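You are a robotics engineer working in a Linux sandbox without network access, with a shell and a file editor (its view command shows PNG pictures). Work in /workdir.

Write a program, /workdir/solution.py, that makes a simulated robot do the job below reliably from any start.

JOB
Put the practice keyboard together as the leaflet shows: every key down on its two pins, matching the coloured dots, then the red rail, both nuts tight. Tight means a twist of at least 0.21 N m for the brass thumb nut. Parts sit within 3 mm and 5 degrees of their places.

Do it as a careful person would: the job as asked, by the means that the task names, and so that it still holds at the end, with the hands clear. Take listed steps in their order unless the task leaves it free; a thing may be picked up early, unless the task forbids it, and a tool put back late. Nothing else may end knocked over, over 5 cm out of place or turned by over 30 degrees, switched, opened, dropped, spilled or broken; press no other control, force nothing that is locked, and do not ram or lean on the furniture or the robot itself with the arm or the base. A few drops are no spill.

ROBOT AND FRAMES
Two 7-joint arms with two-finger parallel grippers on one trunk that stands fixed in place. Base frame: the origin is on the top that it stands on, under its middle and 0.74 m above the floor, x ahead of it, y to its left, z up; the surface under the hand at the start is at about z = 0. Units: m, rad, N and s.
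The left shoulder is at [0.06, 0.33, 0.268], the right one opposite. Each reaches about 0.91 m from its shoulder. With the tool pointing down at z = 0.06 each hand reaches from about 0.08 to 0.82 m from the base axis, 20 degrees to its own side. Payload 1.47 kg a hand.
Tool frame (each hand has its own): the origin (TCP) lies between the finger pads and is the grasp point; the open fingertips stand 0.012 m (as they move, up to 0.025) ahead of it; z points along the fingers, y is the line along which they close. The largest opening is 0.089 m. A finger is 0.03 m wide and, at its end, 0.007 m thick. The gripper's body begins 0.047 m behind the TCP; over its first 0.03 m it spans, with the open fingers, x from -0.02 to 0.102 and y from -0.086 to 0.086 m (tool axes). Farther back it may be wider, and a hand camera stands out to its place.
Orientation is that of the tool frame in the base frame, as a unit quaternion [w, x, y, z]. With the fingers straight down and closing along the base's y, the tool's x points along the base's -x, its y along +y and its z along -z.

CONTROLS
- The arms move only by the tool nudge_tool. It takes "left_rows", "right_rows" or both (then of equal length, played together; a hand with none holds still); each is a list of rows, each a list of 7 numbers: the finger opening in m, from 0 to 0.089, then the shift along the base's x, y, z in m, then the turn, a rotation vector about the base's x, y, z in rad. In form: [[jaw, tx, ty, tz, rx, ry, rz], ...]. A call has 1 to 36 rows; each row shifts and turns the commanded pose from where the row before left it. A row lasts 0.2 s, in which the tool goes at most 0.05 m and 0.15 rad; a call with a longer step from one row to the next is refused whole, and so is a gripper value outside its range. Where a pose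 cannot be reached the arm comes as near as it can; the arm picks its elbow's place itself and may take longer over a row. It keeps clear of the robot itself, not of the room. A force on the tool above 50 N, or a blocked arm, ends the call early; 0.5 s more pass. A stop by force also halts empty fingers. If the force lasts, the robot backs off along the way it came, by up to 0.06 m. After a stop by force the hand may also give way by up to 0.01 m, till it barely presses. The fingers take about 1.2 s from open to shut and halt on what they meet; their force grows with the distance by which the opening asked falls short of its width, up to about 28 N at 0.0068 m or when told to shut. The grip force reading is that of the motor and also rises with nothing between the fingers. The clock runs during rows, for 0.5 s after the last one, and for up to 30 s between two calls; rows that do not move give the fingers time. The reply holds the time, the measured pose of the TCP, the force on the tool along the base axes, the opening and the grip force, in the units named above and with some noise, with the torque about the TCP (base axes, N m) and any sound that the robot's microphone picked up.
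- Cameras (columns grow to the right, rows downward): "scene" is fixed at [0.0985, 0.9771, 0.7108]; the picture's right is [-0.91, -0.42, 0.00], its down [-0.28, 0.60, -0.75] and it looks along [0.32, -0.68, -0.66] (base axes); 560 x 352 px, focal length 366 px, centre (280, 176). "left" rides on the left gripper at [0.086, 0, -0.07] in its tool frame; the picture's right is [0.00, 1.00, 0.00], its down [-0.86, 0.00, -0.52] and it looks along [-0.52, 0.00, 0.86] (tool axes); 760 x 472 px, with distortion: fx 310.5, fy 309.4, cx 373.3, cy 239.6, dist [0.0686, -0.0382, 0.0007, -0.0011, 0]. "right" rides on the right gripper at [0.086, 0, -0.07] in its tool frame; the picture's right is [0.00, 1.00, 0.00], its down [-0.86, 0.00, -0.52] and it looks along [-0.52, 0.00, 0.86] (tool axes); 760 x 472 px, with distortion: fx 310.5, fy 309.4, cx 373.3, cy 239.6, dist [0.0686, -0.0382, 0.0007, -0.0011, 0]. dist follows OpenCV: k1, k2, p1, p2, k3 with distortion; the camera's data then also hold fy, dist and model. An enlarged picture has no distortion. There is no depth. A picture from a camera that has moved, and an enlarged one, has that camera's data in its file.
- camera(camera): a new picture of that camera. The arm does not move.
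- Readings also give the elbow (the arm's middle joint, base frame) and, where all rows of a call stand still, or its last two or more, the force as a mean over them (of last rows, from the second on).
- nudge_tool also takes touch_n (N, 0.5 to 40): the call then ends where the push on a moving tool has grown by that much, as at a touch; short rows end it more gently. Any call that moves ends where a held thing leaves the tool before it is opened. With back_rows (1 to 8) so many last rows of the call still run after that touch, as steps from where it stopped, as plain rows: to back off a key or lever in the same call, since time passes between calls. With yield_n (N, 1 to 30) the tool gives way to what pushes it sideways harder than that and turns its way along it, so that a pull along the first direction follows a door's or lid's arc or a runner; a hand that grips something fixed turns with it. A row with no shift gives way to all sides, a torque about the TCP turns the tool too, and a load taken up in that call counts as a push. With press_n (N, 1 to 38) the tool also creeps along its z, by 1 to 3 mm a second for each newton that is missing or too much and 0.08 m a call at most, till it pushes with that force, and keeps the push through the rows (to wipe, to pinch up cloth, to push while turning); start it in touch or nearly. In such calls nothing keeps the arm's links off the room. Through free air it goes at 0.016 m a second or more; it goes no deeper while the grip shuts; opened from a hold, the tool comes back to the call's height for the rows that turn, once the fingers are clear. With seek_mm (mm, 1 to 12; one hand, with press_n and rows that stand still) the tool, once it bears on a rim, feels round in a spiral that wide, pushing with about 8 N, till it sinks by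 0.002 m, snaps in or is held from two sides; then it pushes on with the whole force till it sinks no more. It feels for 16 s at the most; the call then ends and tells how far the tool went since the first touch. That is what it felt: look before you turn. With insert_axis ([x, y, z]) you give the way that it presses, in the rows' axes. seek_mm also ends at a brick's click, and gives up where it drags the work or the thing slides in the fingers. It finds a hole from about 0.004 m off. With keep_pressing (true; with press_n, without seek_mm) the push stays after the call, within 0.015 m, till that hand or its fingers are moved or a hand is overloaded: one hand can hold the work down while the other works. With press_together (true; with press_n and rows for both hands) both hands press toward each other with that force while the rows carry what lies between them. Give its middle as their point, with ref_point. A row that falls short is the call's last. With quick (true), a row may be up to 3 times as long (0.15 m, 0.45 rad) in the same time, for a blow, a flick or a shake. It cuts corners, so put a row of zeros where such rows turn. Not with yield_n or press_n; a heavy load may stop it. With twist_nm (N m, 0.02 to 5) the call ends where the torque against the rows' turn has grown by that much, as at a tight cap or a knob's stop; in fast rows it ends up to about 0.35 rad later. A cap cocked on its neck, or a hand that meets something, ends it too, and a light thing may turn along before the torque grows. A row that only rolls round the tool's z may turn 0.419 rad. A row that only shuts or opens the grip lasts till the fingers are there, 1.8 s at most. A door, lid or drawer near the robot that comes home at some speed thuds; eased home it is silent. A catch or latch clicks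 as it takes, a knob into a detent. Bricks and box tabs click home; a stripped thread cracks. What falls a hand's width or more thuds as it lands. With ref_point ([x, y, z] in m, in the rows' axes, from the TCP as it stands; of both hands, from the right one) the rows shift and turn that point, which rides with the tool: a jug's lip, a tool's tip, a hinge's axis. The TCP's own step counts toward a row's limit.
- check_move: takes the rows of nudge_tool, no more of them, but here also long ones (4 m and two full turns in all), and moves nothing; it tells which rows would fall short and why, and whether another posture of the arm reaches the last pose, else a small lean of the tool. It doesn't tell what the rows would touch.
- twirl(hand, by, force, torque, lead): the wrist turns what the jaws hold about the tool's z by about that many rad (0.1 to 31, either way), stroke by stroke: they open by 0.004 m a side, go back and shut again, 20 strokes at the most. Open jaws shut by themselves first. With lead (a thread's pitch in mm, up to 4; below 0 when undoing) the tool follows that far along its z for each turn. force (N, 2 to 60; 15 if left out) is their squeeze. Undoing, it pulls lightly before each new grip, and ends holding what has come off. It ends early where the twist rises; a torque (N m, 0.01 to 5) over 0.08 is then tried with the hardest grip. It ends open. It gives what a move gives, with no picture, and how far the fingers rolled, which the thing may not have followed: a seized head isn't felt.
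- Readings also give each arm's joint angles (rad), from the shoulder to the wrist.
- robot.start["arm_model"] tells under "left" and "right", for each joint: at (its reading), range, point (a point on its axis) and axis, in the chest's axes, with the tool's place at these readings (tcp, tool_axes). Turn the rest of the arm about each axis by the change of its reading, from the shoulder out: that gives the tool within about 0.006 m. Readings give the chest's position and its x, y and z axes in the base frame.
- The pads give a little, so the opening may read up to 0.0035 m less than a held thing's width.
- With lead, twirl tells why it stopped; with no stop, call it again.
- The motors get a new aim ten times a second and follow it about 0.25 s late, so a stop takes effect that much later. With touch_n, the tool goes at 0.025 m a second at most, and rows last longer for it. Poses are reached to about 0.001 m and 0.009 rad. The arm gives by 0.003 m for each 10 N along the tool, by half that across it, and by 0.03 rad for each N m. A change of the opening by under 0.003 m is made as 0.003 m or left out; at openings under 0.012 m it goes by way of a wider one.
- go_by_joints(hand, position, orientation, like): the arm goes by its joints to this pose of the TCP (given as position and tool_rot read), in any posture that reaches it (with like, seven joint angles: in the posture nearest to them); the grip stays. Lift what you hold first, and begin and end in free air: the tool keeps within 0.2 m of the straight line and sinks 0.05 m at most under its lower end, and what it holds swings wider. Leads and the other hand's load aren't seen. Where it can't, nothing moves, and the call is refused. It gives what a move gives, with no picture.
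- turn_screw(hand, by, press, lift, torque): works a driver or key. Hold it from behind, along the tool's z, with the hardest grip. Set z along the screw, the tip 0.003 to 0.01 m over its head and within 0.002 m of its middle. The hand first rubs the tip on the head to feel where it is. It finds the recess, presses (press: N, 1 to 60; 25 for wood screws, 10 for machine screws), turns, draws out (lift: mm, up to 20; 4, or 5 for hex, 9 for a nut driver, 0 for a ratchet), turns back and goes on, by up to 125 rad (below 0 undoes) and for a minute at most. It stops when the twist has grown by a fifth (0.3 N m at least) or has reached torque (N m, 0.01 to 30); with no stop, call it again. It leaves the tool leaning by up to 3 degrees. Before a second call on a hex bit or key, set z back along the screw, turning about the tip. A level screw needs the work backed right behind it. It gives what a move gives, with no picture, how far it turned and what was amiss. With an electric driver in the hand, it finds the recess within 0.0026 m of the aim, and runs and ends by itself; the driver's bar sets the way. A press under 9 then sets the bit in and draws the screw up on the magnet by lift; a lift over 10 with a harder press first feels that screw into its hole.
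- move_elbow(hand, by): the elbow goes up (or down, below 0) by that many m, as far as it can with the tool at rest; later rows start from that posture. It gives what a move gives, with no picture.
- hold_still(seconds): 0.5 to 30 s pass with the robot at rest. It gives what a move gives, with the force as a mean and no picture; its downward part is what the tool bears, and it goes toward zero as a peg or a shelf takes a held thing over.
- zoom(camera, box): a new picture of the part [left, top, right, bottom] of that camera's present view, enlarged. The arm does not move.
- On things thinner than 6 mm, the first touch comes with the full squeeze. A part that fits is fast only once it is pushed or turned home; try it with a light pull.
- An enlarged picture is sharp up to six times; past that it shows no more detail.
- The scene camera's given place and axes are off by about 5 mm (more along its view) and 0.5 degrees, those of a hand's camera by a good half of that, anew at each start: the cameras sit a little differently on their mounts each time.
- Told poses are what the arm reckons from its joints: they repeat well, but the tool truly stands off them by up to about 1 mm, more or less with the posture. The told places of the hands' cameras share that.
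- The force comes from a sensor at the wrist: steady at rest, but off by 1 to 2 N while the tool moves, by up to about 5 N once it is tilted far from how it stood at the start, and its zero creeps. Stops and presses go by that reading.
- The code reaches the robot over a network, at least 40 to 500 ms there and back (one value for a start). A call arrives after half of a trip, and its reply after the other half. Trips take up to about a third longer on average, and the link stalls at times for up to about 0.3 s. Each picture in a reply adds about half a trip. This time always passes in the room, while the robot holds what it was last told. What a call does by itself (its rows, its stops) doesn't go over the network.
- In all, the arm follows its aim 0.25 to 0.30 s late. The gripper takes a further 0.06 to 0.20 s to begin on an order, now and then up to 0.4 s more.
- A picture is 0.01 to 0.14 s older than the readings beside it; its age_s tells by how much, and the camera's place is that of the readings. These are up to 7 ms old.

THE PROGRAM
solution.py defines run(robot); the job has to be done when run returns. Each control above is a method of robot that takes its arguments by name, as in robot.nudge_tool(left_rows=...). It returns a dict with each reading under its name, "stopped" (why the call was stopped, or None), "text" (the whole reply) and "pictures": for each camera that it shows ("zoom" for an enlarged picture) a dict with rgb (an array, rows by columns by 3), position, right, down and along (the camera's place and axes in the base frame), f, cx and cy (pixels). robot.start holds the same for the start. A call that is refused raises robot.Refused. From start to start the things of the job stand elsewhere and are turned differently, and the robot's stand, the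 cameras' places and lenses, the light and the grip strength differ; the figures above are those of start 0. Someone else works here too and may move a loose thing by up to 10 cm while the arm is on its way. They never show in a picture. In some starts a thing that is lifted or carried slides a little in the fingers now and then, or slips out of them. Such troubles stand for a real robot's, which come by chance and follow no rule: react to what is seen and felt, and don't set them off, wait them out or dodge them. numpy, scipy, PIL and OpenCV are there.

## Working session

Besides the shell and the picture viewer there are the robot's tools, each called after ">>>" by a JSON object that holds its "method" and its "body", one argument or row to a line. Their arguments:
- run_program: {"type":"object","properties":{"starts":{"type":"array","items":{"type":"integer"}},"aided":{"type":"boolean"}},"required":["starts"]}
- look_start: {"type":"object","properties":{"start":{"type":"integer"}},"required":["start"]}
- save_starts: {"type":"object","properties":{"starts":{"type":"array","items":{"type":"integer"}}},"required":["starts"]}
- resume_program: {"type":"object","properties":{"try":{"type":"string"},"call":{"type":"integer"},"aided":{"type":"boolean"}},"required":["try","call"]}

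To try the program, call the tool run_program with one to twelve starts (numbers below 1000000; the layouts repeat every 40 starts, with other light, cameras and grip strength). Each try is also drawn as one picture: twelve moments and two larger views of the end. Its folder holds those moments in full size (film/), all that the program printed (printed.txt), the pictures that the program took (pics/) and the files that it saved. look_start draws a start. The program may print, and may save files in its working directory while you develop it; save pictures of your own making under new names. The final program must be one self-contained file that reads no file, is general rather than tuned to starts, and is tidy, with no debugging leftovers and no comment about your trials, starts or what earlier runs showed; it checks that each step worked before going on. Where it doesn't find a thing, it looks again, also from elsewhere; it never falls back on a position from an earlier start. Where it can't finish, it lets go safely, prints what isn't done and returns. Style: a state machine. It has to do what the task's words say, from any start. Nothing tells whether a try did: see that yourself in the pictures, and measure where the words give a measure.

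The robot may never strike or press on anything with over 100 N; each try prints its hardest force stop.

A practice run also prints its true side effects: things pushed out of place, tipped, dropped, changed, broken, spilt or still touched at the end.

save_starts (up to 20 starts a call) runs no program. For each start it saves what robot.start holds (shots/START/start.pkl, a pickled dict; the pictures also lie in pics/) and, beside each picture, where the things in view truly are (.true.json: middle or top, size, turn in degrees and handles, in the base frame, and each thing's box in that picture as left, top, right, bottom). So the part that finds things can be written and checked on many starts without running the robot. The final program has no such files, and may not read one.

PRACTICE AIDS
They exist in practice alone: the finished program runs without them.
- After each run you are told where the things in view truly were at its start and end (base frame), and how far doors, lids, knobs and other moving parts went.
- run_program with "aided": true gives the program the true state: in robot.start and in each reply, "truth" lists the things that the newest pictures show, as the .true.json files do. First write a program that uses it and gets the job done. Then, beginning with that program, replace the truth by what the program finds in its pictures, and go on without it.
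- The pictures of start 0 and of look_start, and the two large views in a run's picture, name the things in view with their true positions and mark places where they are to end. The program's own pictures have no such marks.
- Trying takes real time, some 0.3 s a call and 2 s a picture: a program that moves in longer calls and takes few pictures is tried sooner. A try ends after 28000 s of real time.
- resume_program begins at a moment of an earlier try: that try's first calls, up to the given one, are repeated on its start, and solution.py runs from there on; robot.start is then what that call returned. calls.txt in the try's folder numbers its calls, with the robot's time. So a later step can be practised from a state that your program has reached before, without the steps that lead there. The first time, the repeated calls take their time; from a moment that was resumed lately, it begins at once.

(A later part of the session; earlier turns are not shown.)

>>> {"method": "run_program", "body": {
  "starts": [46,47,48,50,52,53,54,55,56,58,60,61],
  "aided": true
}}

```text
start 46: the program ran to its end; ended at 1541 s after 666 calls; force stops 0; side effects: none; picture: runs/034_start46/film.png
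truly, at the start (base frame, m): key frame middle [0.477, 0.037, 0.042], turned -90.0 degrees; white c key middle [0.499, -0.215, 0.011], turned -94.0 degrees; white d key middle [0.371, 0.521, 0.011], turned -88.0 degrees; white e key middle [0.388, -0.11, 0.011], turned -89.0 degrees; white f key middle [0.497, -0.34, 0.011], turned -96.0 degrees; white g key middle [0.389, 0.193, 0.011], turned -90.0 degrees; white a key middle [0.116, 0.018, 0.011], turned -172.0 degrees; white b key middle [0.39, 0.451, 0.011], turned -90.0 degrees; white top c key middle [0.389, 0.365, 0.011], turned -92.0 degrees; black key middle [0.385, 0.245, 0.017], turned -81.0 degrees; black key middle [0.395, 0.321, 0.017], turned -93.0 degrees; black key middle [0.416, 0.408, 0.017], turned -90.0 degrees; black key middle [0.38, -0.148, 0.017], turned -89.0 degrees; black key middle [0.422, -0.279, 0.017], turned -93.0 degrees; key stop rail middle [0.184, 0.122, 0.007], turned -91.0 degrees; brass thumb nut middle [0.243, 0.237, 0.008], turned 171.0 degrees
truly, at the end (base frame, m): key frame middle [0.477, 0.037, 0.042], turned -90.0 degrees; white c key middle [0.482, 0.12, 0.042], turned -90.0 degrees; white d key middle [0.482, 0.096, 0.042], turned -90.0 degrees; white e key middle [0.482, 0.072, 0.042], turned -89.0 degrees; white f key middle [0.482, 0.049, 0.042], turned -90.0 degrees; white g key middle [0.483, 0.025, 0.042], turned -90.0 degrees; white a key middle [0.483, 0.002, 0.042], turned -90.0 degrees; white b key middle [0.483, -0.021, 0.042], turned -90.0 degrees; white top c key middle [0.483, -0.045, 0.042], turned -89.0 degrees; black key middle [0.507, 0.11, 0.048], turned -90.0 degrees; black key middle [0.507, 0.082, 0.048], turned -90.0 degrees; black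 key middle [0.507, 0.041, 0.048], turned -89.0 degrees; black key middle [0.507, 0.014, 0.048], turned -90.0 degrees; black key middle [0.507, -0.013, 0.048], turned -90.0 degrees; key stop rail middle [0.557, 0.038, 0.064], turned -90.0 degrees; brass thumb nut middle [0.558, -0.066, 0.079], turned 142.0 degrees
fitted 16 {'orie': 1, 'cali': 1, 'surv': 1, 'choo': 20, 'loca': 17, 'gras': 18, 'carr': 17, 'lowe': 17, 'rele': 16, 'insp': 17, 'shif': 2, 'reco': 2, 'hunt': 1, 'hand': 2, 'tigh': 2, 'fini': 1} grip 21.6 real 2624 cpu 90

start 47: the program ran to its end; ended at 2027 s after 855 calls; force stops 0; side effects: none; picture: runs/034_start47/film.png
truly, at the start (base frame, m): key frame middle [0.381, -0.098, 0.042], turned -91.0 degrees; white c key middle [0.41, -0.39, 0.011], turned -91.0 degrees; white d key middle [0.385, 0.121, 0.011], turned -91.0 degrees; white e key middle [0.42, -0.265, 0.011], turned -89.0 degrees; white f key middle [0.384, -0.518, 0.011], turned 80.0 degrees; white g key middle [0.39, 0.044, 0.011], turned -90.0 degrees; white a key middle [0.39, -0.35, 0.011], turned -90.0 degrees; white b key middle [0.331, 0.309, 0.011], turned 89.0 degrees; white top c key middle [0.386, 0.232, 0.011], turned -100.0 degrees; black key middle [0.416, 0.087, 0.017], turned -90.0 degrees; black key middle [0.399, 0.167, 0.017], turned -93.0 degrees; black key middle [0.371, 0.395, 0.017], turned -98.0 degrees; black key middle [0.412, -0.31, 0.017], turned -92.0 degrees; black key middle [0.444, -0.436, 0.017], turned -92.0 degrees; key stop rail middle [0.127, 0.128, 0.007], turned 77.0 degrees; brass thumb nut middle [0.183, -0.171, 0.008], turned -148.0 degrees
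truly, at the end (base frame, m): key frame middle [0.381, -0.098, 0.042], turned -91.0 degrees; white c key middle [0.388, -0.016, 0.042], turned -91.0 degrees; white d key middle [0.388, -0.039, 0.042], turned -91.0 degrees; white e key middle [0.387, -0.062, 0.042], turned -91.0 degrees; white f key middle [0.387, -0.086, 0.042], turned -91.0 degrees; white g key middle [0.386, -0.109, 0.042], turned -91.0 degrees; white a key middle [0.386, -0.133, 0.042], turned -91.0 degrees; white b key middle [0.386, -0.157, 0.042], turned -91.0 degrees; white top c key middle [0.386, -0.18, 0.042], turned -91.0 degrees; black key middle [0.412, -0.095, 0.048], turned -91.0 degrees; black key middle [0.412, -0.122, 0.048], turned -91.0 degrees; black key middle [0.411, -0.148, 0.048], turned -91.0 degrees; black key middle [0.412, -0.025, 0.048], turned -91.0 degrees; black key middle [0.413, -0.054, 0.048], turned -91.0 degrees; key stop rail middle [0.461, -0.099, 0.064], turned -91.0 degrees; brass thumb nut middle [0.46, -0.203, 0.079], turned 155.0 degrees
fitted 16 {'orie': 1, 'cali': 1, 'surv': 1, 'choo': 43, 'loca': 31, 'gras': 31, 'carr': 18, 'reco': 3, 'shif': 4, 'hunt': 11, 'lowe': 16, 'rele': 16, 'insp': 17, 'tigh': 2, 'fini': 1} grip 28.7 real 3143 cpu 193

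start 48: the program ran to its end; ended at 1490 s after 695 calls; force stops 0; side effects: none; picture: runs/034_start48/film.png
truly, at the start (base frame, m): key frame middle [0.417, -0.112, 0.042], turned -92.0 degrees; white c key middle [0.307, -0.397, 0.011], turned -89.0 degrees; white d key middle [0.373, 0.129, 0.011], turned -93.0 degrees; white e key middle [0.41, -0.26, 0.011], turned -91.0 degrees; white f key middle [0.481, -0.576, 0.011], turned 78.0 degrees; white g key middle [0.384, 0.041, 0.011], turned -93.0 degrees; white a key middle [0.386, -0.347, 0.011], turned -88.0 degrees; white b key middle [0.373, 0.317, 0.011], turned -89.0 degrees; white top c key middle [0.387, 0.197, 0.011], turned -81.0 degrees; black key middle [0.416, 0.087, 0.017], turned -90.0 degrees; black key middle [0.112, 0.14, 0.017], turned 152.0 degrees; black key middle [0.416, 0.258, 0.017], turned -90.0 degrees; black key middle [0.416, -0.307, 0.017], turned -90.0 degrees; black key middle [0.412, -0.472, 0.017], turned -70.0 degrees; key stop rail middle [0.202, -0.189, 0.007], turned -86.0 degrees; brass thumb nut middle [0.236, -0.493, 0.008], turned -145.0 degrees
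truly, at the end (base frame, m): key frame middle [0.417, -0.112, 0.042], turned -92.0 degrees; white c key middle [0.426, -0.03, 0.042], turned -92.0 degrees; white d key middle [0.425, -0.054, 0.042], turned -92.0 degrees; white e key middle [0.423, -0.078, 0.042], turned -92.0 degrees; white f key middle [0.424, -0.101, 0.042], turned -92.0 degrees; white g key middle [0.422, -0.125, 0.042], turned -92.0 degrees; white a key middle [0.421, -0.148, 0.042], turned -92.0 degrees; white b key middle [0.421, -0.171, 0.042], turned -92.0 degrees; white top c key middle [0.42, -0.195, 0.042], turned -92.0 degrees; black key middle [0.448, -0.11, 0.048], turned -92.0 degrees; black key middle [0.448, -0.069, 0.048], turned -92.0 degrees; black key middle [0.447, -0.137, 0.048], turned -92.0 degrees; black key middle [0.45, -0.041, 0.048], turned -92.0 degrees; black key middle [0.447, -0.164, 0.048], turned -92.0 degrees; key stop rail middle [0.496, -0.115, 0.064], turned -92.0 degrees; brass thumb nut middle [0.493, -0.219, 0.079], turned -102.0 degrees
fitted 16 {'orie': 1, 'cali': 1, 'surv': 1, 'choo': 23, 'loca': 20, 'gras': 20, 'carr': 19, 'lowe': 18, 'rele': 16, 'insp': 16, 'reco': 1, 'hunt': 1, 'hand': 1, 'shif': 2, 'tigh': 2, 'fini': 1} grip 26.8 real 2704 cpu 100

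start 50: the program ran to its end; ended at 1798 s after 772 calls; force stops 0; side effects: none; picture: runs/034_start50/film.png
truly, at the start (base frame, m): key frame middle [0.413, -0.062, 0.042], turned -94.0 degrees; white c key middle [0.323, -0.352, 0.011], turned -84.0 degrees; white d key middle [0.356, 0.185, 0.011], turned -92.0 degrees; white e key middle [0.39, -0.214, 0.011], turned -90.0 degrees; white f key middle [0.511, -0.513, 0.011], turned 80.0 degrees; white g key middle [0.374, 0.096, 0.011], turned -89.0 degrees; white a key middle [0.38, -0.291, 0.011], turned -90.0 degrees; white b key middle [0.372, 0.399, 0.011], turned -88.0 degrees; white top c key middle [0.367, 0.273, 0.011], turned -91.0 degrees; black key middle [0.416, 0.137, 0.017], turned -90.0 degrees; black key middle [0.411, 0.233, 0.017], turned -91.0 degrees; black key middle [0.36, 0.346, 0.017], turned -96.0 degrees; black key middle [0.431, -0.253, 0.017], turned -90.0 degrees; black key middle [0.291, -0.422, 0.017], turned 86.0 degrees; key stop rail middle [0.186, -0.035, 0.007], turned -90.0 degrees; brass thumb nut middle [0.12, 0.078, 0.008], turned 20.0 degrees
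truly, at the end (base frame, m): key frame middle [0.41, -0.058, 0.042], turned -92.0 degrees; white c key middle [0.417, 0.024, 0.042], turned -92.0 degrees; white d key middle [0.417, 0.0, 0.042], turned -92.0 degrees; white e key middle [0.417, -0.023, 0.042], turned -92.0 degrees; white f key middle [0.415, -0.047, 0.042], turned -92.0 degrees; white g key middle [0.415, -0.07, 0.042], turned -93.0 degrees; white a key middle [0.414, -0.094, 0.042], turned -92.0 degrees; white b key middle [0.413, -0.117, 0.042], turned -92.0 degrees; white top c key middle [0.412, -0.14, 0.042], turned -92.0 degrees; black key middle [0.442, 0.013, 0.048], turned -92.0 degrees; black key middle [0.44, -0.056, 0.048], turned -93.0 degrees; black key middle [0.439, -0.11, 0.048], turned -92.0 degrees; black key middle [0.442, -0.015, 0.048], turned -93.0 degrees; black key middle [0.44, -0.083, 0.048], turned -92.0 degrees; key stop rail middle [0.489, -0.061, 0.064], turned -92.0 degrees; brass thumb nut middle [0.494, 0.043, 0.079], turned 63.0 degrees
fitted 16 {'orie': 1, 'cali': 1, 'surv': 1, 'choo': 28, 'loca': 21, 'gras': 23, 'carr': 18, 'lowe': 17, 'rele': 16, 'insp': 16, 'shif': 6, 'reco': 9, 'hunt': 4, 'tigh': 8, 'fini': 1} grip 28.9 real 3004 cpu 154

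start 52: the program ran to its end; ended at 1430 s after 645 calls; force stops 0; side effects: none; picture: runs/034_start52/film.png
truly, at the start (base frame, m): key frame middle [0.371, -0.104, 0.042], turned -88.0 degrees; white c key middle [0.368, -0.423, 0.011], turned -93.0 degrees; white d key middle [0.39, 0.13, 0.011], turned -90.0 degrees; white e key middle [0.465, -0.262, 0.011], turned -94.0 degrees; white f key middle [0.194, -0.548, 0.011], turned -95.0 degrees; white g key middle [0.378, 0.05, 0.011], turned -91.0 degrees; white a key middle [0.351, -0.371, 0.011], turned -88.0 degrees; white b key middle [0.379, 0.343, 0.011], turned -101.0 degrees; white top c key middle [0.39, 0.215, 0.011], turned -90.0 degrees; black key middle [0.132, 0.125, 0.017], turned -96.0 degrees; black key middle [0.416, 0.173, 0.017], turned -90.0 degrees; black key middle [0.391, 0.267, 0.017], turned -91.0 degrees; black key middle [0.424, -0.319, 0.017], turned -95.0 degrees; black key middle [0.287, -0.481, 0.017], turned -89.0 degrees; key stop rail middle [0.141, -0.069, 0.007], turned -83.0 degrees; brass thumb nut middle [0.154, 0.22, 0.008], turned -37.0 degrees
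truly, at the end (base frame, m): key frame middle [0.371, -0.104, 0.042], turned -88.0 degrees; white c key middle [0.373, -0.022, 0.042], turned -88.0 degrees; white d key middle [0.373, -0.045, 0.042], turned -88.0 degrees; white e key middle [0.375, -0.069, 0.042], turned -88.0 degrees; white f key middle [0.376, -0.093, 0.042], turned -88.0 degrees; white g key middle [0.376, -0.116, 0.042], turned -88.0 degrees; white a key middle [0.378, -0.139, 0.042], turned -88.0 degrees; white b key middle [0.379, -0.163, 0.042], turned -88.0 degrees; white top c key middle [0.38, -0.187, 0.042], turned -88.0 degrees; black key middle [0.4, -0.1, 0.048], turned -88.0 degrees; black key middle [0.403, -0.127, 0.048], turned -88.0 degrees; black key middle [0.404, -0.153, 0.048], turned -88.0 degrees; black key middle [0.399, -0.031, 0.048], turned -88.0 degrees; black key middle [0.399, -0.059, 0.048], turned -88.0 degrees; key stop rail middle [0.45, -0.102, 0.064], turned 92.0 degrees; brass thumb nut middle [0.447, 0.002, 0.079], turned -151.0 degrees
fitted 16 {'orie': 1, 'cali': 1, 'surv': 1, 'choo': 20, 'loca': 19, 'gras': 19, 'carr': 16, 'lowe': 16, 'rele': 16, 'insp': 16, 'shif': 3, 'tigh': 2, 'fini': 1} grip 28.8 real 2437 cpu 84

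start 53: the program ran to its end; ended at 1308 s after 626 calls; force stops 0; side effects: none; picture: runs/034_start53/film.png
truly, at the start (base frame, m): key frame middle [0.34, -0.011, 0.042], turned -86.0 degrees; white c key middle [0.344, -0.298, 0.011], turned -88.0 degrees; white d key middle [0.323, 0.232, 0.011], turned -88.0 degrees; white e key middle [0.337, -0.173, 0.011], turned -90.0 degrees; white f key middle [0.34, -0.384, 0.011], turned -90.0 degrees; white g key middle [0.34, 0.144, 0.011], turned -90.0 degrees; white a key middle [0.381, -0.247, 0.011], turned -88.0 degrees; white b key middle [0.307, 0.468, 0.011], turned -115.0 degrees; white top c key middle [0.284, 0.315, 0.011], turned 91.0 degrees; black key middle [0.245, 0.194, 0.017], turned -91.0 degrees; black key middle [0.354, 0.274, 0.017], turned -88.0 degrees; black key middle [0.366, 0.358, 0.017], turned -90.0 degrees; black key middle [0.365, -0.207, 0.017], turned -90.0 degrees; black key middle [0.391, -0.346, 0.017], turned -93.0 degrees; key stop rail middle [0.078, -0.165, 0.007], turned -57.0 degrees; brass thumb nut middle [0.101, -0.034, 0.008], turned 93.0 degrees
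truly, at the end (base frame, m): key frame middle [0.341, -0.011, 0.042], turned -86.0 degrees; white c key middle [0.34, 0.071, 0.042], turned -86.0 degrees; white d key middle [0.342, 0.048, 0.042], turned -86.0 degrees; white e key middle [0.343, 0.024, 0.042], turned -86.0 degrees; white f key middle [0.345, 0.001, 0.042], turned -86.0 degrees; white g key middle [0.348, -0.023, 0.042], turned -86.0 degrees; white a key middle [0.349, -0.046, 0.042], turned -86.0 degrees; white b key middle [0.35, -0.069, 0.042], turned -86.0 degrees; white top c key middle [0.352, -0.093, 0.042], turned -86.0 degrees; black key middle [0.375, -0.059, 0.048], turned -86.0 degrees; black key middle [0.366, 0.064, 0.048], turned -86.0 degrees; black key middle [0.368, 0.036, 0.048], turned -86.0 degrees; black key middle [0.371, -0.006, 0.048], turned -86.0 degrees; black key middle [0.373, -0.033, 0.048], turned -86.0 degrees; key stop rail middle [0.42, -0.006, 0.064], turned 94.0 degrees; brass thumb nut middle [0.413, 0.098, 0.079], turned -147.0 degrees
fitted 16 {'orie': 1, 'cali': 1, 'surv': 1, 'choo': 21, 'loca': 20, 'gras': 20, 'carr': 16, 'lowe': 16, 'rele': 16, 'insp': 16, 'shif': 3, 'tigh': 2, 'fini': 1} grip 25.9 real 2216 cpu 91

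start 54: the program ran to its end; ended at 1432 s after 624 calls; force stops 0; side effects: none; picture: runs/034_start54/film.png
truly, at the start (base frame, m): key frame middle [0.38, -0.01, 0.042], turned -85.0 degrees; white c key middle [0.322, -0.296, 0.011], turned -92.0 degrees; white d key middle [0.327, 0.228, 0.011], turned -86.0 degrees; white e key middle [0.344, -0.164, 0.011], turned -90.0 degrees; white f key middle [0.338, -0.444, 0.011], turned 99.0 degrees; white g key middle [0.323, 0.155, 0.011], turned -90.0 degrees; white a key middle [0.338, -0.25, 0.011], turned -90.0 degrees; white b key middle [0.238, 0.425, 0.011], turned -86.0 degrees; white top c key middle [0.34, 0.315, 0.011], turned -90.0 degrees; black key middle [0.366, 0.187, 0.017], turned -90.0 degrees; black key middle [0.366, 0.273, 0.017], turned -90.0 degrees; black key middle [0.354, 0.368, 0.017], turned -84.0 degrees; black key middle [0.369, -0.197, 0.017], turned -90.0 degrees; black key middle [0.334, -0.351, 0.017], turned -92.0 degrees; key stop rail middle [0.172, -0.01, 0.007], turned -95.0 degrees; brass thumb nut middle [0.083, -0.145, 0.008], turned 23.0 degrees
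truly, at the end (base frame, m): key frame middle [0.377, -0.013, 0.042], turned -86.0 degrees; white c key middle [0.378, 0.07, 0.042], turned -86.0 degrees; white d key middle [0.378, 0.046, 0.042], turned -86.0 degrees; white e key middle [0.38, 0.023, 0.042], turned -86.0 degrees; white f key middle [0.382, 0.0, 0.042], turned -86.0 degrees; white g key middle [0.383, -0.024, 0.042], turned -86.0 degrees; white a key middle [0.385, -0.048, 0.042], turned -86.0 degrees; white b key middle [0.387, -0.071, 0.042], turned -86.0 degrees; white top c key middle [0.388, -0.094, 0.042], turned -86.0 degrees; black key middle [0.403, 0.062, 0.048], turned -86.0 degrees; black key middle [0.405, 0.034, 0.048], turned -86.0 degrees; black key middle [0.412, -0.06, 0.048], turned -86.0 degrees; black key middle [0.408, -0.007, 0.048], turned -86.0 degrees; black key middle [0.41, -0.034, 0.048], turned -86.0 degrees; key stop rail middle [0.457, -0.006, 0.064], turned -86.0 degrees; brass thumb nut middle [0.45, 0.097, 0.079], turned -74.0 degrees
fitted 16 {'orie': 1, 'cali': 1, 'surv': 1, 'choo': 18, 'loca': 17, 'gras': 17, 'carr': 19, 'lowe': 19, 'rele': 16, 'insp': 16, 'tigh': 2, 'shif': 1, 'fini': 1} grip 28.6 real 2492 cpu 82

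start 55: the program ran to its end; ended at 553 s after 300 calls; force stops 0; side effects: none; picture: runs/034_start55/film.png
truly, at the start (base frame, m): key frame middle [0.448, 0.134, 0.042], turned -91.0 degrees; white c key middle [0.361, -0.145, 0.011], turned -90.0 degrees; white d key middle [0.313, 0.382, 0.011], turned -91.0 degrees; white e key middle [0.387, -0.014, 0.011], turned -88.0 degrees; white f key middle [0.471, -0.258, 0.011], turned -90.0 degrees; white g key middle [0.392, 0.297, 0.011], turned -91.0 degrees; white a key middle [0.357, -0.093, 0.011], turned -91.0 degrees; white b key middle [0.371, 0.554, 0.011], turned -88.0 degrees; white top c key middle [0.381, 0.497, 0.011], turned -84.0 degrees; black key middle [0.422, 0.342, 0.017], turned -90.0 degrees; black key middle [0.4, 0.437, 0.017], turned -84.0 degrees; black key middle [0.366, 0.638, 0.017], turned -100.0 degrees; black key middle [0.416, -0.057, 0.017], turned -90.0 degrees; black key middle [0.483, -0.19, 0.017], turned -86.0 degrees; key stop rail middle [0.255, 0.145, 0.007], turned -88.0 degrees; brass thumb nut middle [0.165, 0.104, 0.008], turned 39.0 degrees
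truly, at the end (base frame, m): key frame middle [0.448, 0.134, 0.042], turned -91.0 degrees; white c key middle [0.361, -0.145, 0.011], turned -90.0 degrees; white d key middle [0.313, 0.382, 0.011], turned -91.0 degrees; white e key middle [0.387, -0.014, 0.011], turned -88.0 degrees; white f key middle [0.471, -0.258, 0.011], turned -90.0 degrees; white g key middle [0.392, 0.297, 0.011], turned -91.0 degrees; white a key middle [0.357, -0.093, 0.011], turned -91.0 degrees; white b key middle [0.371, 0.554, 0.011], turned -88.0 degrees; white top c key middle [0.381, 0.497, 0.011], turned -84.0 degrees; black key middle [0.422, 0.342, 0.017], turned -90.0 degrees; black key middle [0.4, 0.437, 0.017], turned -84.0 degrees; black key middle [0.366, 0.638, 0.017], turned -100.0 degrees; black key middle [0.416, -0.057, 0.017], turned -90.0 degrees; black key middle [0.483, -0.19, 0.017], turned -86.0 degrees; key stop rail middle [0.255, 0.145, 0.007], turned -88.0 degrees; brass thumb nut middle [0.165, 0.104, 0.008], turned 39.0 degrees
Not done: white key C
Not done: white key D
Not done: white key E
Not done: white key F
Not done: white key G
Not done: white key A
Not done: white key B
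Not done: white key top C
Not done: black key 1
Not done: black key 2
Not done: black key 3
Not done: black key 4
Not done: black key 5
Not done: red rail
Not done: thumb nut 1
Not done: thumb nut 2
fitted 0 {'orie': 14, 'cali': 14, 'fini': 1} grip 0.3 real 668 cpu 53

start 56: the program ran to its end; ended at 973 s after 478 calls; force stops 0; side effects: kb sharp2 is still touched; picture: runs/034_start56/film.png
truly, at the start (base frame, m): key frame middle [0.414, 0.094, 0.042], turned -86.0 degrees; white c key middle [0.472, -0.22, 0.011], turned -94.0 degrees; white d key middle [0.39, 0.33, 0.011], turned -90.0 degrees; white e key middle [0.411, -0.076, 0.011], turned 91.0 degrees; white f key middle [0.433, -0.285, 0.011], turned -92.0 degrees; white g key middle [0.209, 0.427, 0.011], turned -96.0 degrees; white a key middle [0.481, -0.159, 0.011], turned -85.0 degrees; white b key middle [0.369, 0.5, 0.011], turned -90.0 degrees; white top c key middle [0.161, 0.16, 0.011], turned -2.0 degrees; black key middle [0.383, 0.252, 0.017], turned -90.0 degrees; black key middle [0.416, 0.365, 0.017], turned -88.0 degrees; black key middle [0.383, 0.583, 0.017], turned -87.0 degrees; black key middle [0.218, -0.188, 0.017], turned -15.0 degrees; black key middle [0.522, -0.365, 0.017], turned 77.0 degrees; key stop rail middle [0.224, 0.099, 0.007], turned -87.0 degrees; brass thumb nut middle [0.224, 0.282, 0.008], turned -68.0 degrees
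truly, at the end (base frame, m): key frame middle [0.414, 0.094, 0.042], turned -86.0 degrees; white c key middle [0.415, 0.176, 0.042], turned -86.0 degrees; white d key middle [0.416, 0.153, 0.042], turned -86.0 degrees; white e key middle [0.418, 0.129, 0.042], turned -86.0 degrees; white f key middle [0.419, 0.106, 0.042], turned -86.0 degrees; white g key middle [0.42, 0.083, 0.042], turned -86.0 degrees; white a key middle [0.422, 0.059, 0.042], turned -86.0 degrees; white b key middle [0.424, 0.036, 0.042], turned -86.0 degrees; white top c key middle [0.425, 0.013, 0.042], turned -86.0 degrees; black key middle [0.441, 0.169, 0.048], turned -86.0 degrees; black key middle [0.299, -0.182, 0.017], turned -26.0 degrees; black key middle [0.381, 0.228, 0.152], turned 175.0 degrees; black key middle [0.218, -0.188, 0.017], turned -15.0 degrees; black key middle [0.522, -0.365, 0.017], turned 77.0 degrees; key stop rail middle [0.224, 0.099, 0.007], turned -87.0 degrees; brass thumb nut middle [0.224, 0.282, 0.008], turned -68.0 degrees
A hand could not be moved clear.
Not done: black key 2
Not done: black key 3
Not done: black key 4
Not done: black key 5
Not done: red rail
Not done: thumb nut 1
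Not done: thumb nut 2
fitted 9 {'orie': 1, 'cali': 1, 'surv': 1, 'choo': 19, 'loca': 13, 'gras': 16, 'carr': 12, 'lowe': 9, 'rele': 9, 'insp': 9, 'shif': 15, 'reco': 14, 'hunt': 3, 'hand': 3, 'fini': 1} grip 24.8 real 1298 cpu 75

start 58: the program ran to its end; ended at 1613 s after 735 calls; force stops 0; side effects: none; picture: runs/034_start58/film.png
truly, at the start (base frame, m): key frame middle [0.416, -0.133, 0.042], turned -74.0 degrees; white c key middle [0.302, -0.406, 0.011], turned -89.0 degrees; white d key middle [0.374, 0.139, 0.011], turned -91.0 degrees; white e key middle [0.222, -0.568, 0.011], turned -86.0 degrees; white f key middle [0.347, -0.484, 0.011], turned -89.0 degrees; white g key middle [0.39, 0.044, 0.011], turned -90.0 degrees; white a key middle [0.371, -0.355, 0.011], turned -87.0 degrees; white b key middle [0.312, 0.372, 0.011], turned 64.0 degrees; white top c key middle [0.39, 0.215, 0.011], turned -90.0 degrees; black key middle [0.381, 0.086, 0.017], turned -92.0 degrees; black key middle [0.42, 0.175, 0.017], turned 89.0 degrees; black key middle [0.412, 0.266, 0.017], turned -86.0 degrees; black key middle [0.445, -0.311, 0.017], turned -90.0 degrees; black key middle [0.416, -0.441, 0.017], turned -90.0 degrees; key stop rail middle [0.121, 0.105, 0.007], turned 88.0 degrees; brass thumb nut middle [0.166, -0.057, 0.008], turned 41.0 degrees
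truly, at the end (base frame, m): key frame middle [0.416, -0.133, 0.042], turned -74.0 degrees; white c key middle [0.399, -0.052, 0.042], turned -75.0 degrees; white d key middle [0.405, -0.075, 0.042], turned -75.0 degrees; white e key middle [0.412, -0.097, 0.042], turned -74.0 degrees; white f key middle [0.417, -0.12, 0.042], turned -74.0 degrees; white g key middle [0.424, -0.143, 0.042], turned -74.0 degrees; white a key middle [0.43, -0.165, 0.042], turned -74.0 degrees; white b key middle [0.437, -0.188, 0.042], turned -74.0 degrees; white top c key middle [0.444, -0.21, 0.042], turned -75.0 degrees; black key middle [0.445, -0.121, 0.048], turned -74.0 degrees; black key middle [0.46, -0.173, 0.048], turned -74.0 degrees; black key middle [0.451, -0.147, 0.048], turned -74.0 degrees; black key middle [0.426, -0.054, 0.048], turned -74.0 degrees; black key middle [0.434, -0.081, 0.048], turned -74.0 degrees; key stop rail middle [0.493, -0.11, 0.064], turned 106.0 degrees; brass thumb nut middle [0.465, -0.011, 0.079], turned 36.0 degrees
fitted 16 {'orie': 1, 'cali': 1, 'surv': 1, 'choo': 26, 'loca': 20, 'gras': 22, 'carr': 20, 'lowe': 17, 'rele': 16, 'insp': 16, 'reco': 3, 'hunt': 3, 'hand': 2, 'shif': 2, 'tigh': 2, 'fini': 1} grip 28.6 real 2684 cpu 103

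start 60: the program ran to its end; ended at 1606 s after 686 calls; force stops 0; side effects: none; picture: runs/034_start60/film.png
truly, at the start (base frame, m): key frame middle [0.397, 0.094, 0.042], turned -87.0 degrees; white c key middle [0.372, -0.196, 0.011], turned -90.0 degrees; white d key middle [0.39, 0.33, 0.011], turned -90.0 degrees; white e key middle [0.461, -0.064, 0.011], turned -88.0 degrees; white f key middle [0.39, -0.321, 0.011], turned 94.0 degrees; white g key middle [0.39, 0.244, 0.011], turned -90.0 degrees; white a key middle [0.33, -0.148, 0.011], turned -89.0 degrees; white b key middle [0.239, 0.564, 0.011], turned 77.0 degrees; white top c key middle [0.377, 0.415, 0.011], turned -91.0 degrees; black key middle [0.417, 0.287, 0.017], turned -87.0 degrees; black key middle [0.387, 0.367, 0.017], turned -91.0 degrees; black key middle [0.422, 0.48, 0.017], turned -87.0 degrees; black key middle [0.383, -0.108, 0.017], turned -87.0 degrees; black key middle [0.438, -0.244, 0.017], turned -95.0 degrees; key stop rail middle [0.209, 0.093, 0.007], turned -91.0 degrees; brass thumb nut middle [0.161, 0.244, 0.008], turned -15.0 degrees
truly, at the end (base frame, m): key frame middle [0.398, 0.095, 0.042], turned -88.0 degrees; white c key middle [0.4, 0.177, 0.042], turned -88.0 degrees; white d key middle [0.401, 0.153, 0.042], turned -87.0 degrees; white e key middle [0.402, 0.13, 0.042], turned -88.0 degrees; white f key middle [0.404, 0.107, 0.042], turned -87.0 degrees; white g key middle [0.404, 0.083, 0.042], turned -88.0 degrees; white a key middle [0.406, 0.06, 0.042], turned -87.0 degrees; white b key middle [0.407, 0.036, 0.042], turned -87.0 degrees; white top c key middle [0.407, 0.013, 0.042], turned -87.0 degrees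; black key middle [0.425, 0.169, 0.048], turned -87.0 degrees; black key middle [0.427, 0.14, 0.048], turned -88.0 degrees; black key middle [0.429, 0.099, 0.048], turned -88.0 degrees; black key middle [0.43, 0.072, 0.048], turned -88.0 degrees; black key middle [0.431, 0.046, 0.048], turned -88.0 degrees; key stop rail middle [0.478, 0.097, 0.064], turned -88.0 degrees; brass thumb nut middle [0.483, -0.006, 0.079], turned -156.0 degrees
fitted 16 {'orie': 1, 'cali': 1, 'surv': 1, 'choo': 22, 'loca': 18, 'gras': 19, 'carr': 16, 'lowe': 16, 'rele': 16, 'insp': 16, 'shif': 3, 'reco': 4, 'hunt': 2, 'tigh': 5, 'fini': 1} grip 28.7 real 2909 cpu 110

start 61: the program ran to its end; ended at 1411 s after 657 calls; force stops 0; side effects: none; picture: runs/034_start61/film.png
truly, at the start (base frame, m): key frame middle [0.4, 0.19, 0.042], turned -91.0 degrees; white c key middle [0.403, -0.092, 0.011], turned -91.0 degrees; white d key middle [0.391, 0.434, 0.011], turned -91.0 degrees; white e key middle [0.42, 0.037, 0.011], turned -87.0 degrees; white f key middle [0.193, -0.18, 0.011], turned -88.0 degrees; white g key middle [0.318, 0.346, 0.011], turned -86.0 degrees; white a key middle [0.432, -0.047, 0.011], turned -90.0 degrees; white b key middle [0.236, 0.685, 0.011], turned -56.0 degrees; white top c key middle [0.39, 0.515, 0.011], turned -90.0 degrees; black key middle [0.416, 0.387, 0.017], turned -90.0 degrees; black key middle [0.416, 0.473, 0.017], turned -90.0 degrees; black key middle [0.415, 0.564, 0.017], turned -93.0 degrees; black key middle [0.401, -0.007, 0.017], turned -89.0 degrees; black key middle [0.436, -0.131, 0.017], turned -91.0 degrees; key stop rail middle [0.209, 0.19, 0.007], turned -87.0 degrees; brass thumb nut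 middle [0.185, 0.41, 0.008], turned 169.0 degrees
truly, at the end (base frame, m): key frame middle [0.401, 0.191, 0.042], turned -91.0 degrees; white c key middle [0.407, 0.272, 0.042], turned -91.0 degrees; white d key middle [0.407, 0.249, 0.042], turned -91.0 degrees; white e key middle [0.407, 0.225, 0.042], turned -91.0 degrees; white f key middle [0.407, 0.202, 0.042], turned -91.0 degrees; white g key middle [0.406, 0.179, 0.042], turned -91.0 degrees; white a key middle [0.406, 0.155, 0.042], turned -91.0 degrees; white b key middle [0.406, 0.132, 0.042], turned -91.0 degrees; white top c key middle [0.404, 0.108, 0.042], turned -91.0 degrees; black key middle [0.433, 0.263, 0.048], turned -91.0 degrees; black key middle [0.431, 0.193, 0.048], turned -91.0 degrees; black key middle [0.431, 0.166, 0.048], turned -91.0 degrees; black key middle [0.433, 0.235, 0.048], turned -91.0 degrees; black key middle [0.43, 0.14, 0.048], turned -91.0 degrees; key stop rail middle [0.481, 0.189, 0.064], turned -91.0 degrees; brass thumb nut middle [0.479, 0.085, 0.079], turned 117.0 degrees
fitted 16 {'orie': 1, 'cali': 1, 'surv': 1, 'choo': 22, 'loca': 21, 'gras': 19, 'carr': 16, 'lowe': 16, 'rele': 16, 'insp': 16, 'shif': 2, 'tigh': 2, 'fini': 1} grip 25.7 real 2346 cpu 81
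```

```bash
cd /workdir; head -24 runs/034_start55/log.txt | cut -c1-170; echo; n=$(grep -n "^handover" runs/034_start56/log.txt | tail -1 | cut -d: -f1); sed -n "$((n-8)),$((n+22))p" runs/034_start56/log.txt | cut -c1-260
```

```text
orient call 0 t 0 white key C left elbow z 0.5289 [ 1.1 -0.7 -0.4  2.2 -0.3  1.5 -2.4]
calibrate call 5 t 8.3 white key C left elbow z 0.5348 [ 1.   0.3 -0.8  1.3  0.3  1.9 -2.9]
    p8 search frame [3.0 -2.4 -0.8 | -0 -3 0] sh 0.70 e 0.68 n 293 col 0.31
    mount [-0.74  4.43 -2.91  0.86  0.41  0.69] [446.9 133.7 0.9 | 1 -0 -19] 0.799604743083004 7
      ~ joints [ 0.4 -0.6 -0.1  2.2 -0.   1.6 -0.1]
    p11 search frame [-3.0 -3.5 2.8 | 2 13 -4] sh 0.51 e 0.59 n 386 col 0.94
    p12 search frame [-0.9 -2.9 3.1 | 7 11 -5] sh 0.61 e 0.74 n 370 col 0.94
    p14 search frame [0.4 0.1 2.6 | -5 8 -1] sh 0.58 e 0.70 n 373 col 0.94
    p15 search frame [-1.9 3.5 0.7 | 1 3 -2] sh 0.35 e 0.44 n 290 col 0.31
    p17 search frame [1.3 -0.8 1.9 | -3 11 3] sh 0.56 e 0.58 n 351 col 0.43
orient call 38 t 66.3 white key C right elbow z 0.5321 [ 1.4  0.3 -0.5  1.9  0.1  0.6  0.3]
calibrate call 41 t 73.5 white key C right elbow z 0.5288 [ 0.7  0.3 -0.5  1.2  0.2  1.9 -2.9]
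    p19 search frame [2.7 -5.9 2.3 | 1 11 -7] sh 0.46 e 0.60 n 386 col 0.94
    p20 search frame [4.6 -5.0 2.6 | 6 10 -7] sh 0.56 e 0.70 n 369 col 0.94
    p22 search frame [-0.1 0.3 2.6 | -5 8 -1] sh 0.57 e 0.67 n 373 col 0.94
    p23 search frame [-2.6 3.3 0.7 | 0 3 -1] sh 0.34 e 0.44 n 288 col 0.31
    p24 search frame [-0.1 7.3 4.5 | -1 16 -2] sh 0.71 e 0.64 n 361 col 0.59
    p25 search frame [0.0 -0.9 0.7 | -1 4 6] sh 0.40 e 0.50 n 349 col 0.43
orient call 55 t 94.6 white key C right elbow z 0.5152 [ 1.8  0.5 -1.   1.9  0.5  0.6 -0. ]
      ~ joints [ 0.5 -0.6 -0.1  2.2 -0.1  1.6  0.3]
calibrate call 61 t 109.3 white key C right elbow z 0.5168 [ 0.8  0.4 -0.6  1.1  0.3  2.  -2.9]
    p27 search frame [1.9 -4.5 2.6 | 2 12 -5] sh 0.48 e 0.62 n 385 col 0.94
    p28 search frame [4.3 -3.9 2.3 | 6 9 -7] sh 0.51 e 0.66 n 368 col 0.94
    p30 search frame [0.2 0.3 2.6 | -5 8 1] sh 0.55 e 0.68 n 373 col 0.94

choose call 388 t 742.0 black key 2 left elbow z 0.5329 [ 0.6 -0.6 -0.2  2.2 -0.1  1.6 -2.5]
hunt call 388 t 742.0 black key 2 left elbow z 0.5329 [ 0.6 -0.6 -0.2  2.2 -0.1  1.6 -2.5]
    p105 anyhow black [381. 606.   6.] [  3.   0. -90.] 0.85 1965
    missing {} astray ['black']
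choose call 396 t 753.4 black key 2 left elbow z 0.5651 [-0.3 -0.2 -0.4  2.1 -0.3  1.3  1.9]
    plan black left cost 1.94 open 0.0380 w 0.0200 along -0.007 q 1 left 90  [376. 598.  29.] [3. 0. 0.] SHIFT
grasp call 396 t 753.4 black key 2 left elbow z 0.5651 [-0.3 -0.2 -0.4  2.1 -0.3  1.3  1.9]
    F [-0.3 -0.5  0. ] [0.07 0.01 0.01] w 0.02 held [0.0 0.0 0.0 | 0 0 0]  HANDOVER
handover call 400 t 769.6 black key 2 left elbow z 0.543 [-0.4  0.2 -0.3  2.5  0.1  0.5  2.4]
    F [-1.2 -3.  -0.7] [0.13 0.13 0.02] w 0.0116 held [0.0 0.0 0.0 | 0 0 0]  SHIFT
shift call 410 t 799.1 black key 2 right elbow z 0.5138 [ 1.4 -0.7 -0.7  2.9  0.5  0.3 -2.8]
      ! 411 nudge_tool  ['right hand out of reach, approached as far as the arm can: row 9 (row 9: joint 1 at its end (1 is at the shoulder); short by 0.007 m and 0.052 rad)'] [0.31 0.15 0.17]
      ~ miss right [-93.9 8.7 12.8 | 259 -69 -537] [ 0.5 -1.1 -0.8]
recover call 411 t 802.1 black key 2 right elbow z 0.4181 [ 3.1 -1.  -1.7  1.8 -0.8  1.3 -2.7]
      ! 414 nudge_tool  ['right hand out of reach, approached as far as the arm can: row 2 (row 2: joint 1 at its end (1 is at the shoulder); short by 0.034 m and 0.0 rad)'] [0.32 0.15 0.24]
      ~ miss right [0.3 -10.9 -32.2 | -2 -9 -6] [ 0.3 -1.5 -1.5]
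      ~ joints [ 0.6 -0.6 -0.2  2.2 -0.1  1.6 -2.5]
shift call 416 t 811.9 black key 2 right elbow z 0.5341 [ 0.6 -0.6 -0.2  2.2 -0.1  1.6 -2.5]
      ! 417 nudge_tool  ['right hand out of reach, approached as far as the arm can: row 20 (row 20: joint 1, 7 at its end (1 is at the shoulder); short by 0.005 m and 0.0 rad)'] [0.37 0.12 0.2 ]
      ~ miss right [-127.4 -48.1 47.2 | -2 -4 -164] [ 0.  -1.2 -1.2]
recover call 417 t 817.7 black key 2 right elbow z 0.4362 [ 3.1 -1.  -1.6  1.7 -1.   1.5 -3.1]
      ! 420 nudge_tool  ['right hand out of reach, approached as far as the arm can: row 1 (row 1: joint 1, 7 at its end (1 is at the shoulder); short by 0.036 m and 0.0 rad)'] [0.37 0.12 0.23]
      ~ miss right [-1.2 0.8 -36.4 | 2 -5 -0] [ 0.  -1.2 -1.3]
      ~ joints [ 0.6 -0.6 -0.2  2.2 -0.1  1.6 -2.5]
shift call 422 t 828.0 black key 2 right elbow z 0.5329 [ 0.6 -0.6 -0.2  2.2 -0.1  1.6 -2.5]
      ! 423 nudge_tool  ['right hand out of reach, approached as far as the arm can: row 20 (row 20: joint 1, 7 at its end (1 is at the shoulder); short by 0.006 m and 0.0 rad)'] [0.37 0.12 0.2 ]
      ~ miss right [-128.4 -48.7 46.9 | -6 3 -163] [ 0.9 -0.9 -1.2]
recover call 423 t 833.1 black key 2 right elbow z 0.4339 [ 3.1 -1.  -1.6  1.7 -1.   1.5 -3.1]
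      ! 426 nudge_tool  ['right hand out of reach, approached as far as the arm can: row 1 (row 1: joint 1, 7 at its end (1 is at the shoulder); short by 0.036 m and 0.0 rad)'] [0.37 0.12 0.23]
      ~ miss right [-0.6 0.6 -35.7 | 3 -7 -0] [ 0.6 -1.3 -1.2]
      ~ joints [ 0.6 -0.6 -0.2  2.2 -0.1  1.6 -2.5]
```

```bash
cd /workdir && ls && wc -l src/*.py && ls runs | tail -20
```

```text
dev.py
e1.py
ed.py
geo.py
hs.py
lay.py
log.txt
m1.py
m2.pkl
m2.py
m3.py
m4.py
m5.py
mkresume.py
mont.py
pics
runs
shots
solution.py
src
src_025
src_028
src_030
src_034
start0
summ.py
t1.py
t10.py
t11.py
t12.py
t13.py
t14.py
t15.py
t16.py
t17.py
t18.py
t19.py
t2.py
t20.py
t21.py
t22.py
t23.py
t24.py
t25.py
t26.py
t27.py
t28.py
t29.py
t3.py
t30.py
t31.py
t4.py
t5.py
t6.py
t7.py
t8.py
t9.py
v
x_cam.py
x_drop.py
x_dropper.py
x_key.py
x_log.py
x_map.py
x_nut.py
x_nutdrop.py
x_nutdrop_.py
x_post.py
x_prof.py
x_reach.py
x_step.py
x_tmp.py
x_under.py
xdbg.py
xlib.py
   89 src/a_base.py
  264 src/b_shapes.py
  430 src/c_vision.py
  221 src/d_arm.py
  237 src/e_job.py
  674 src/f_machine.py
 1915 total
030_start3
030_start36
030_start4
030_start5
030_start9
031_start17
032_start17
033_start9
034_start46
034_start47
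034_start48
034_start50
034_start52
034_start53
034_start54
034_start55
034_start56
034_start58
034_start60
034_start61
```

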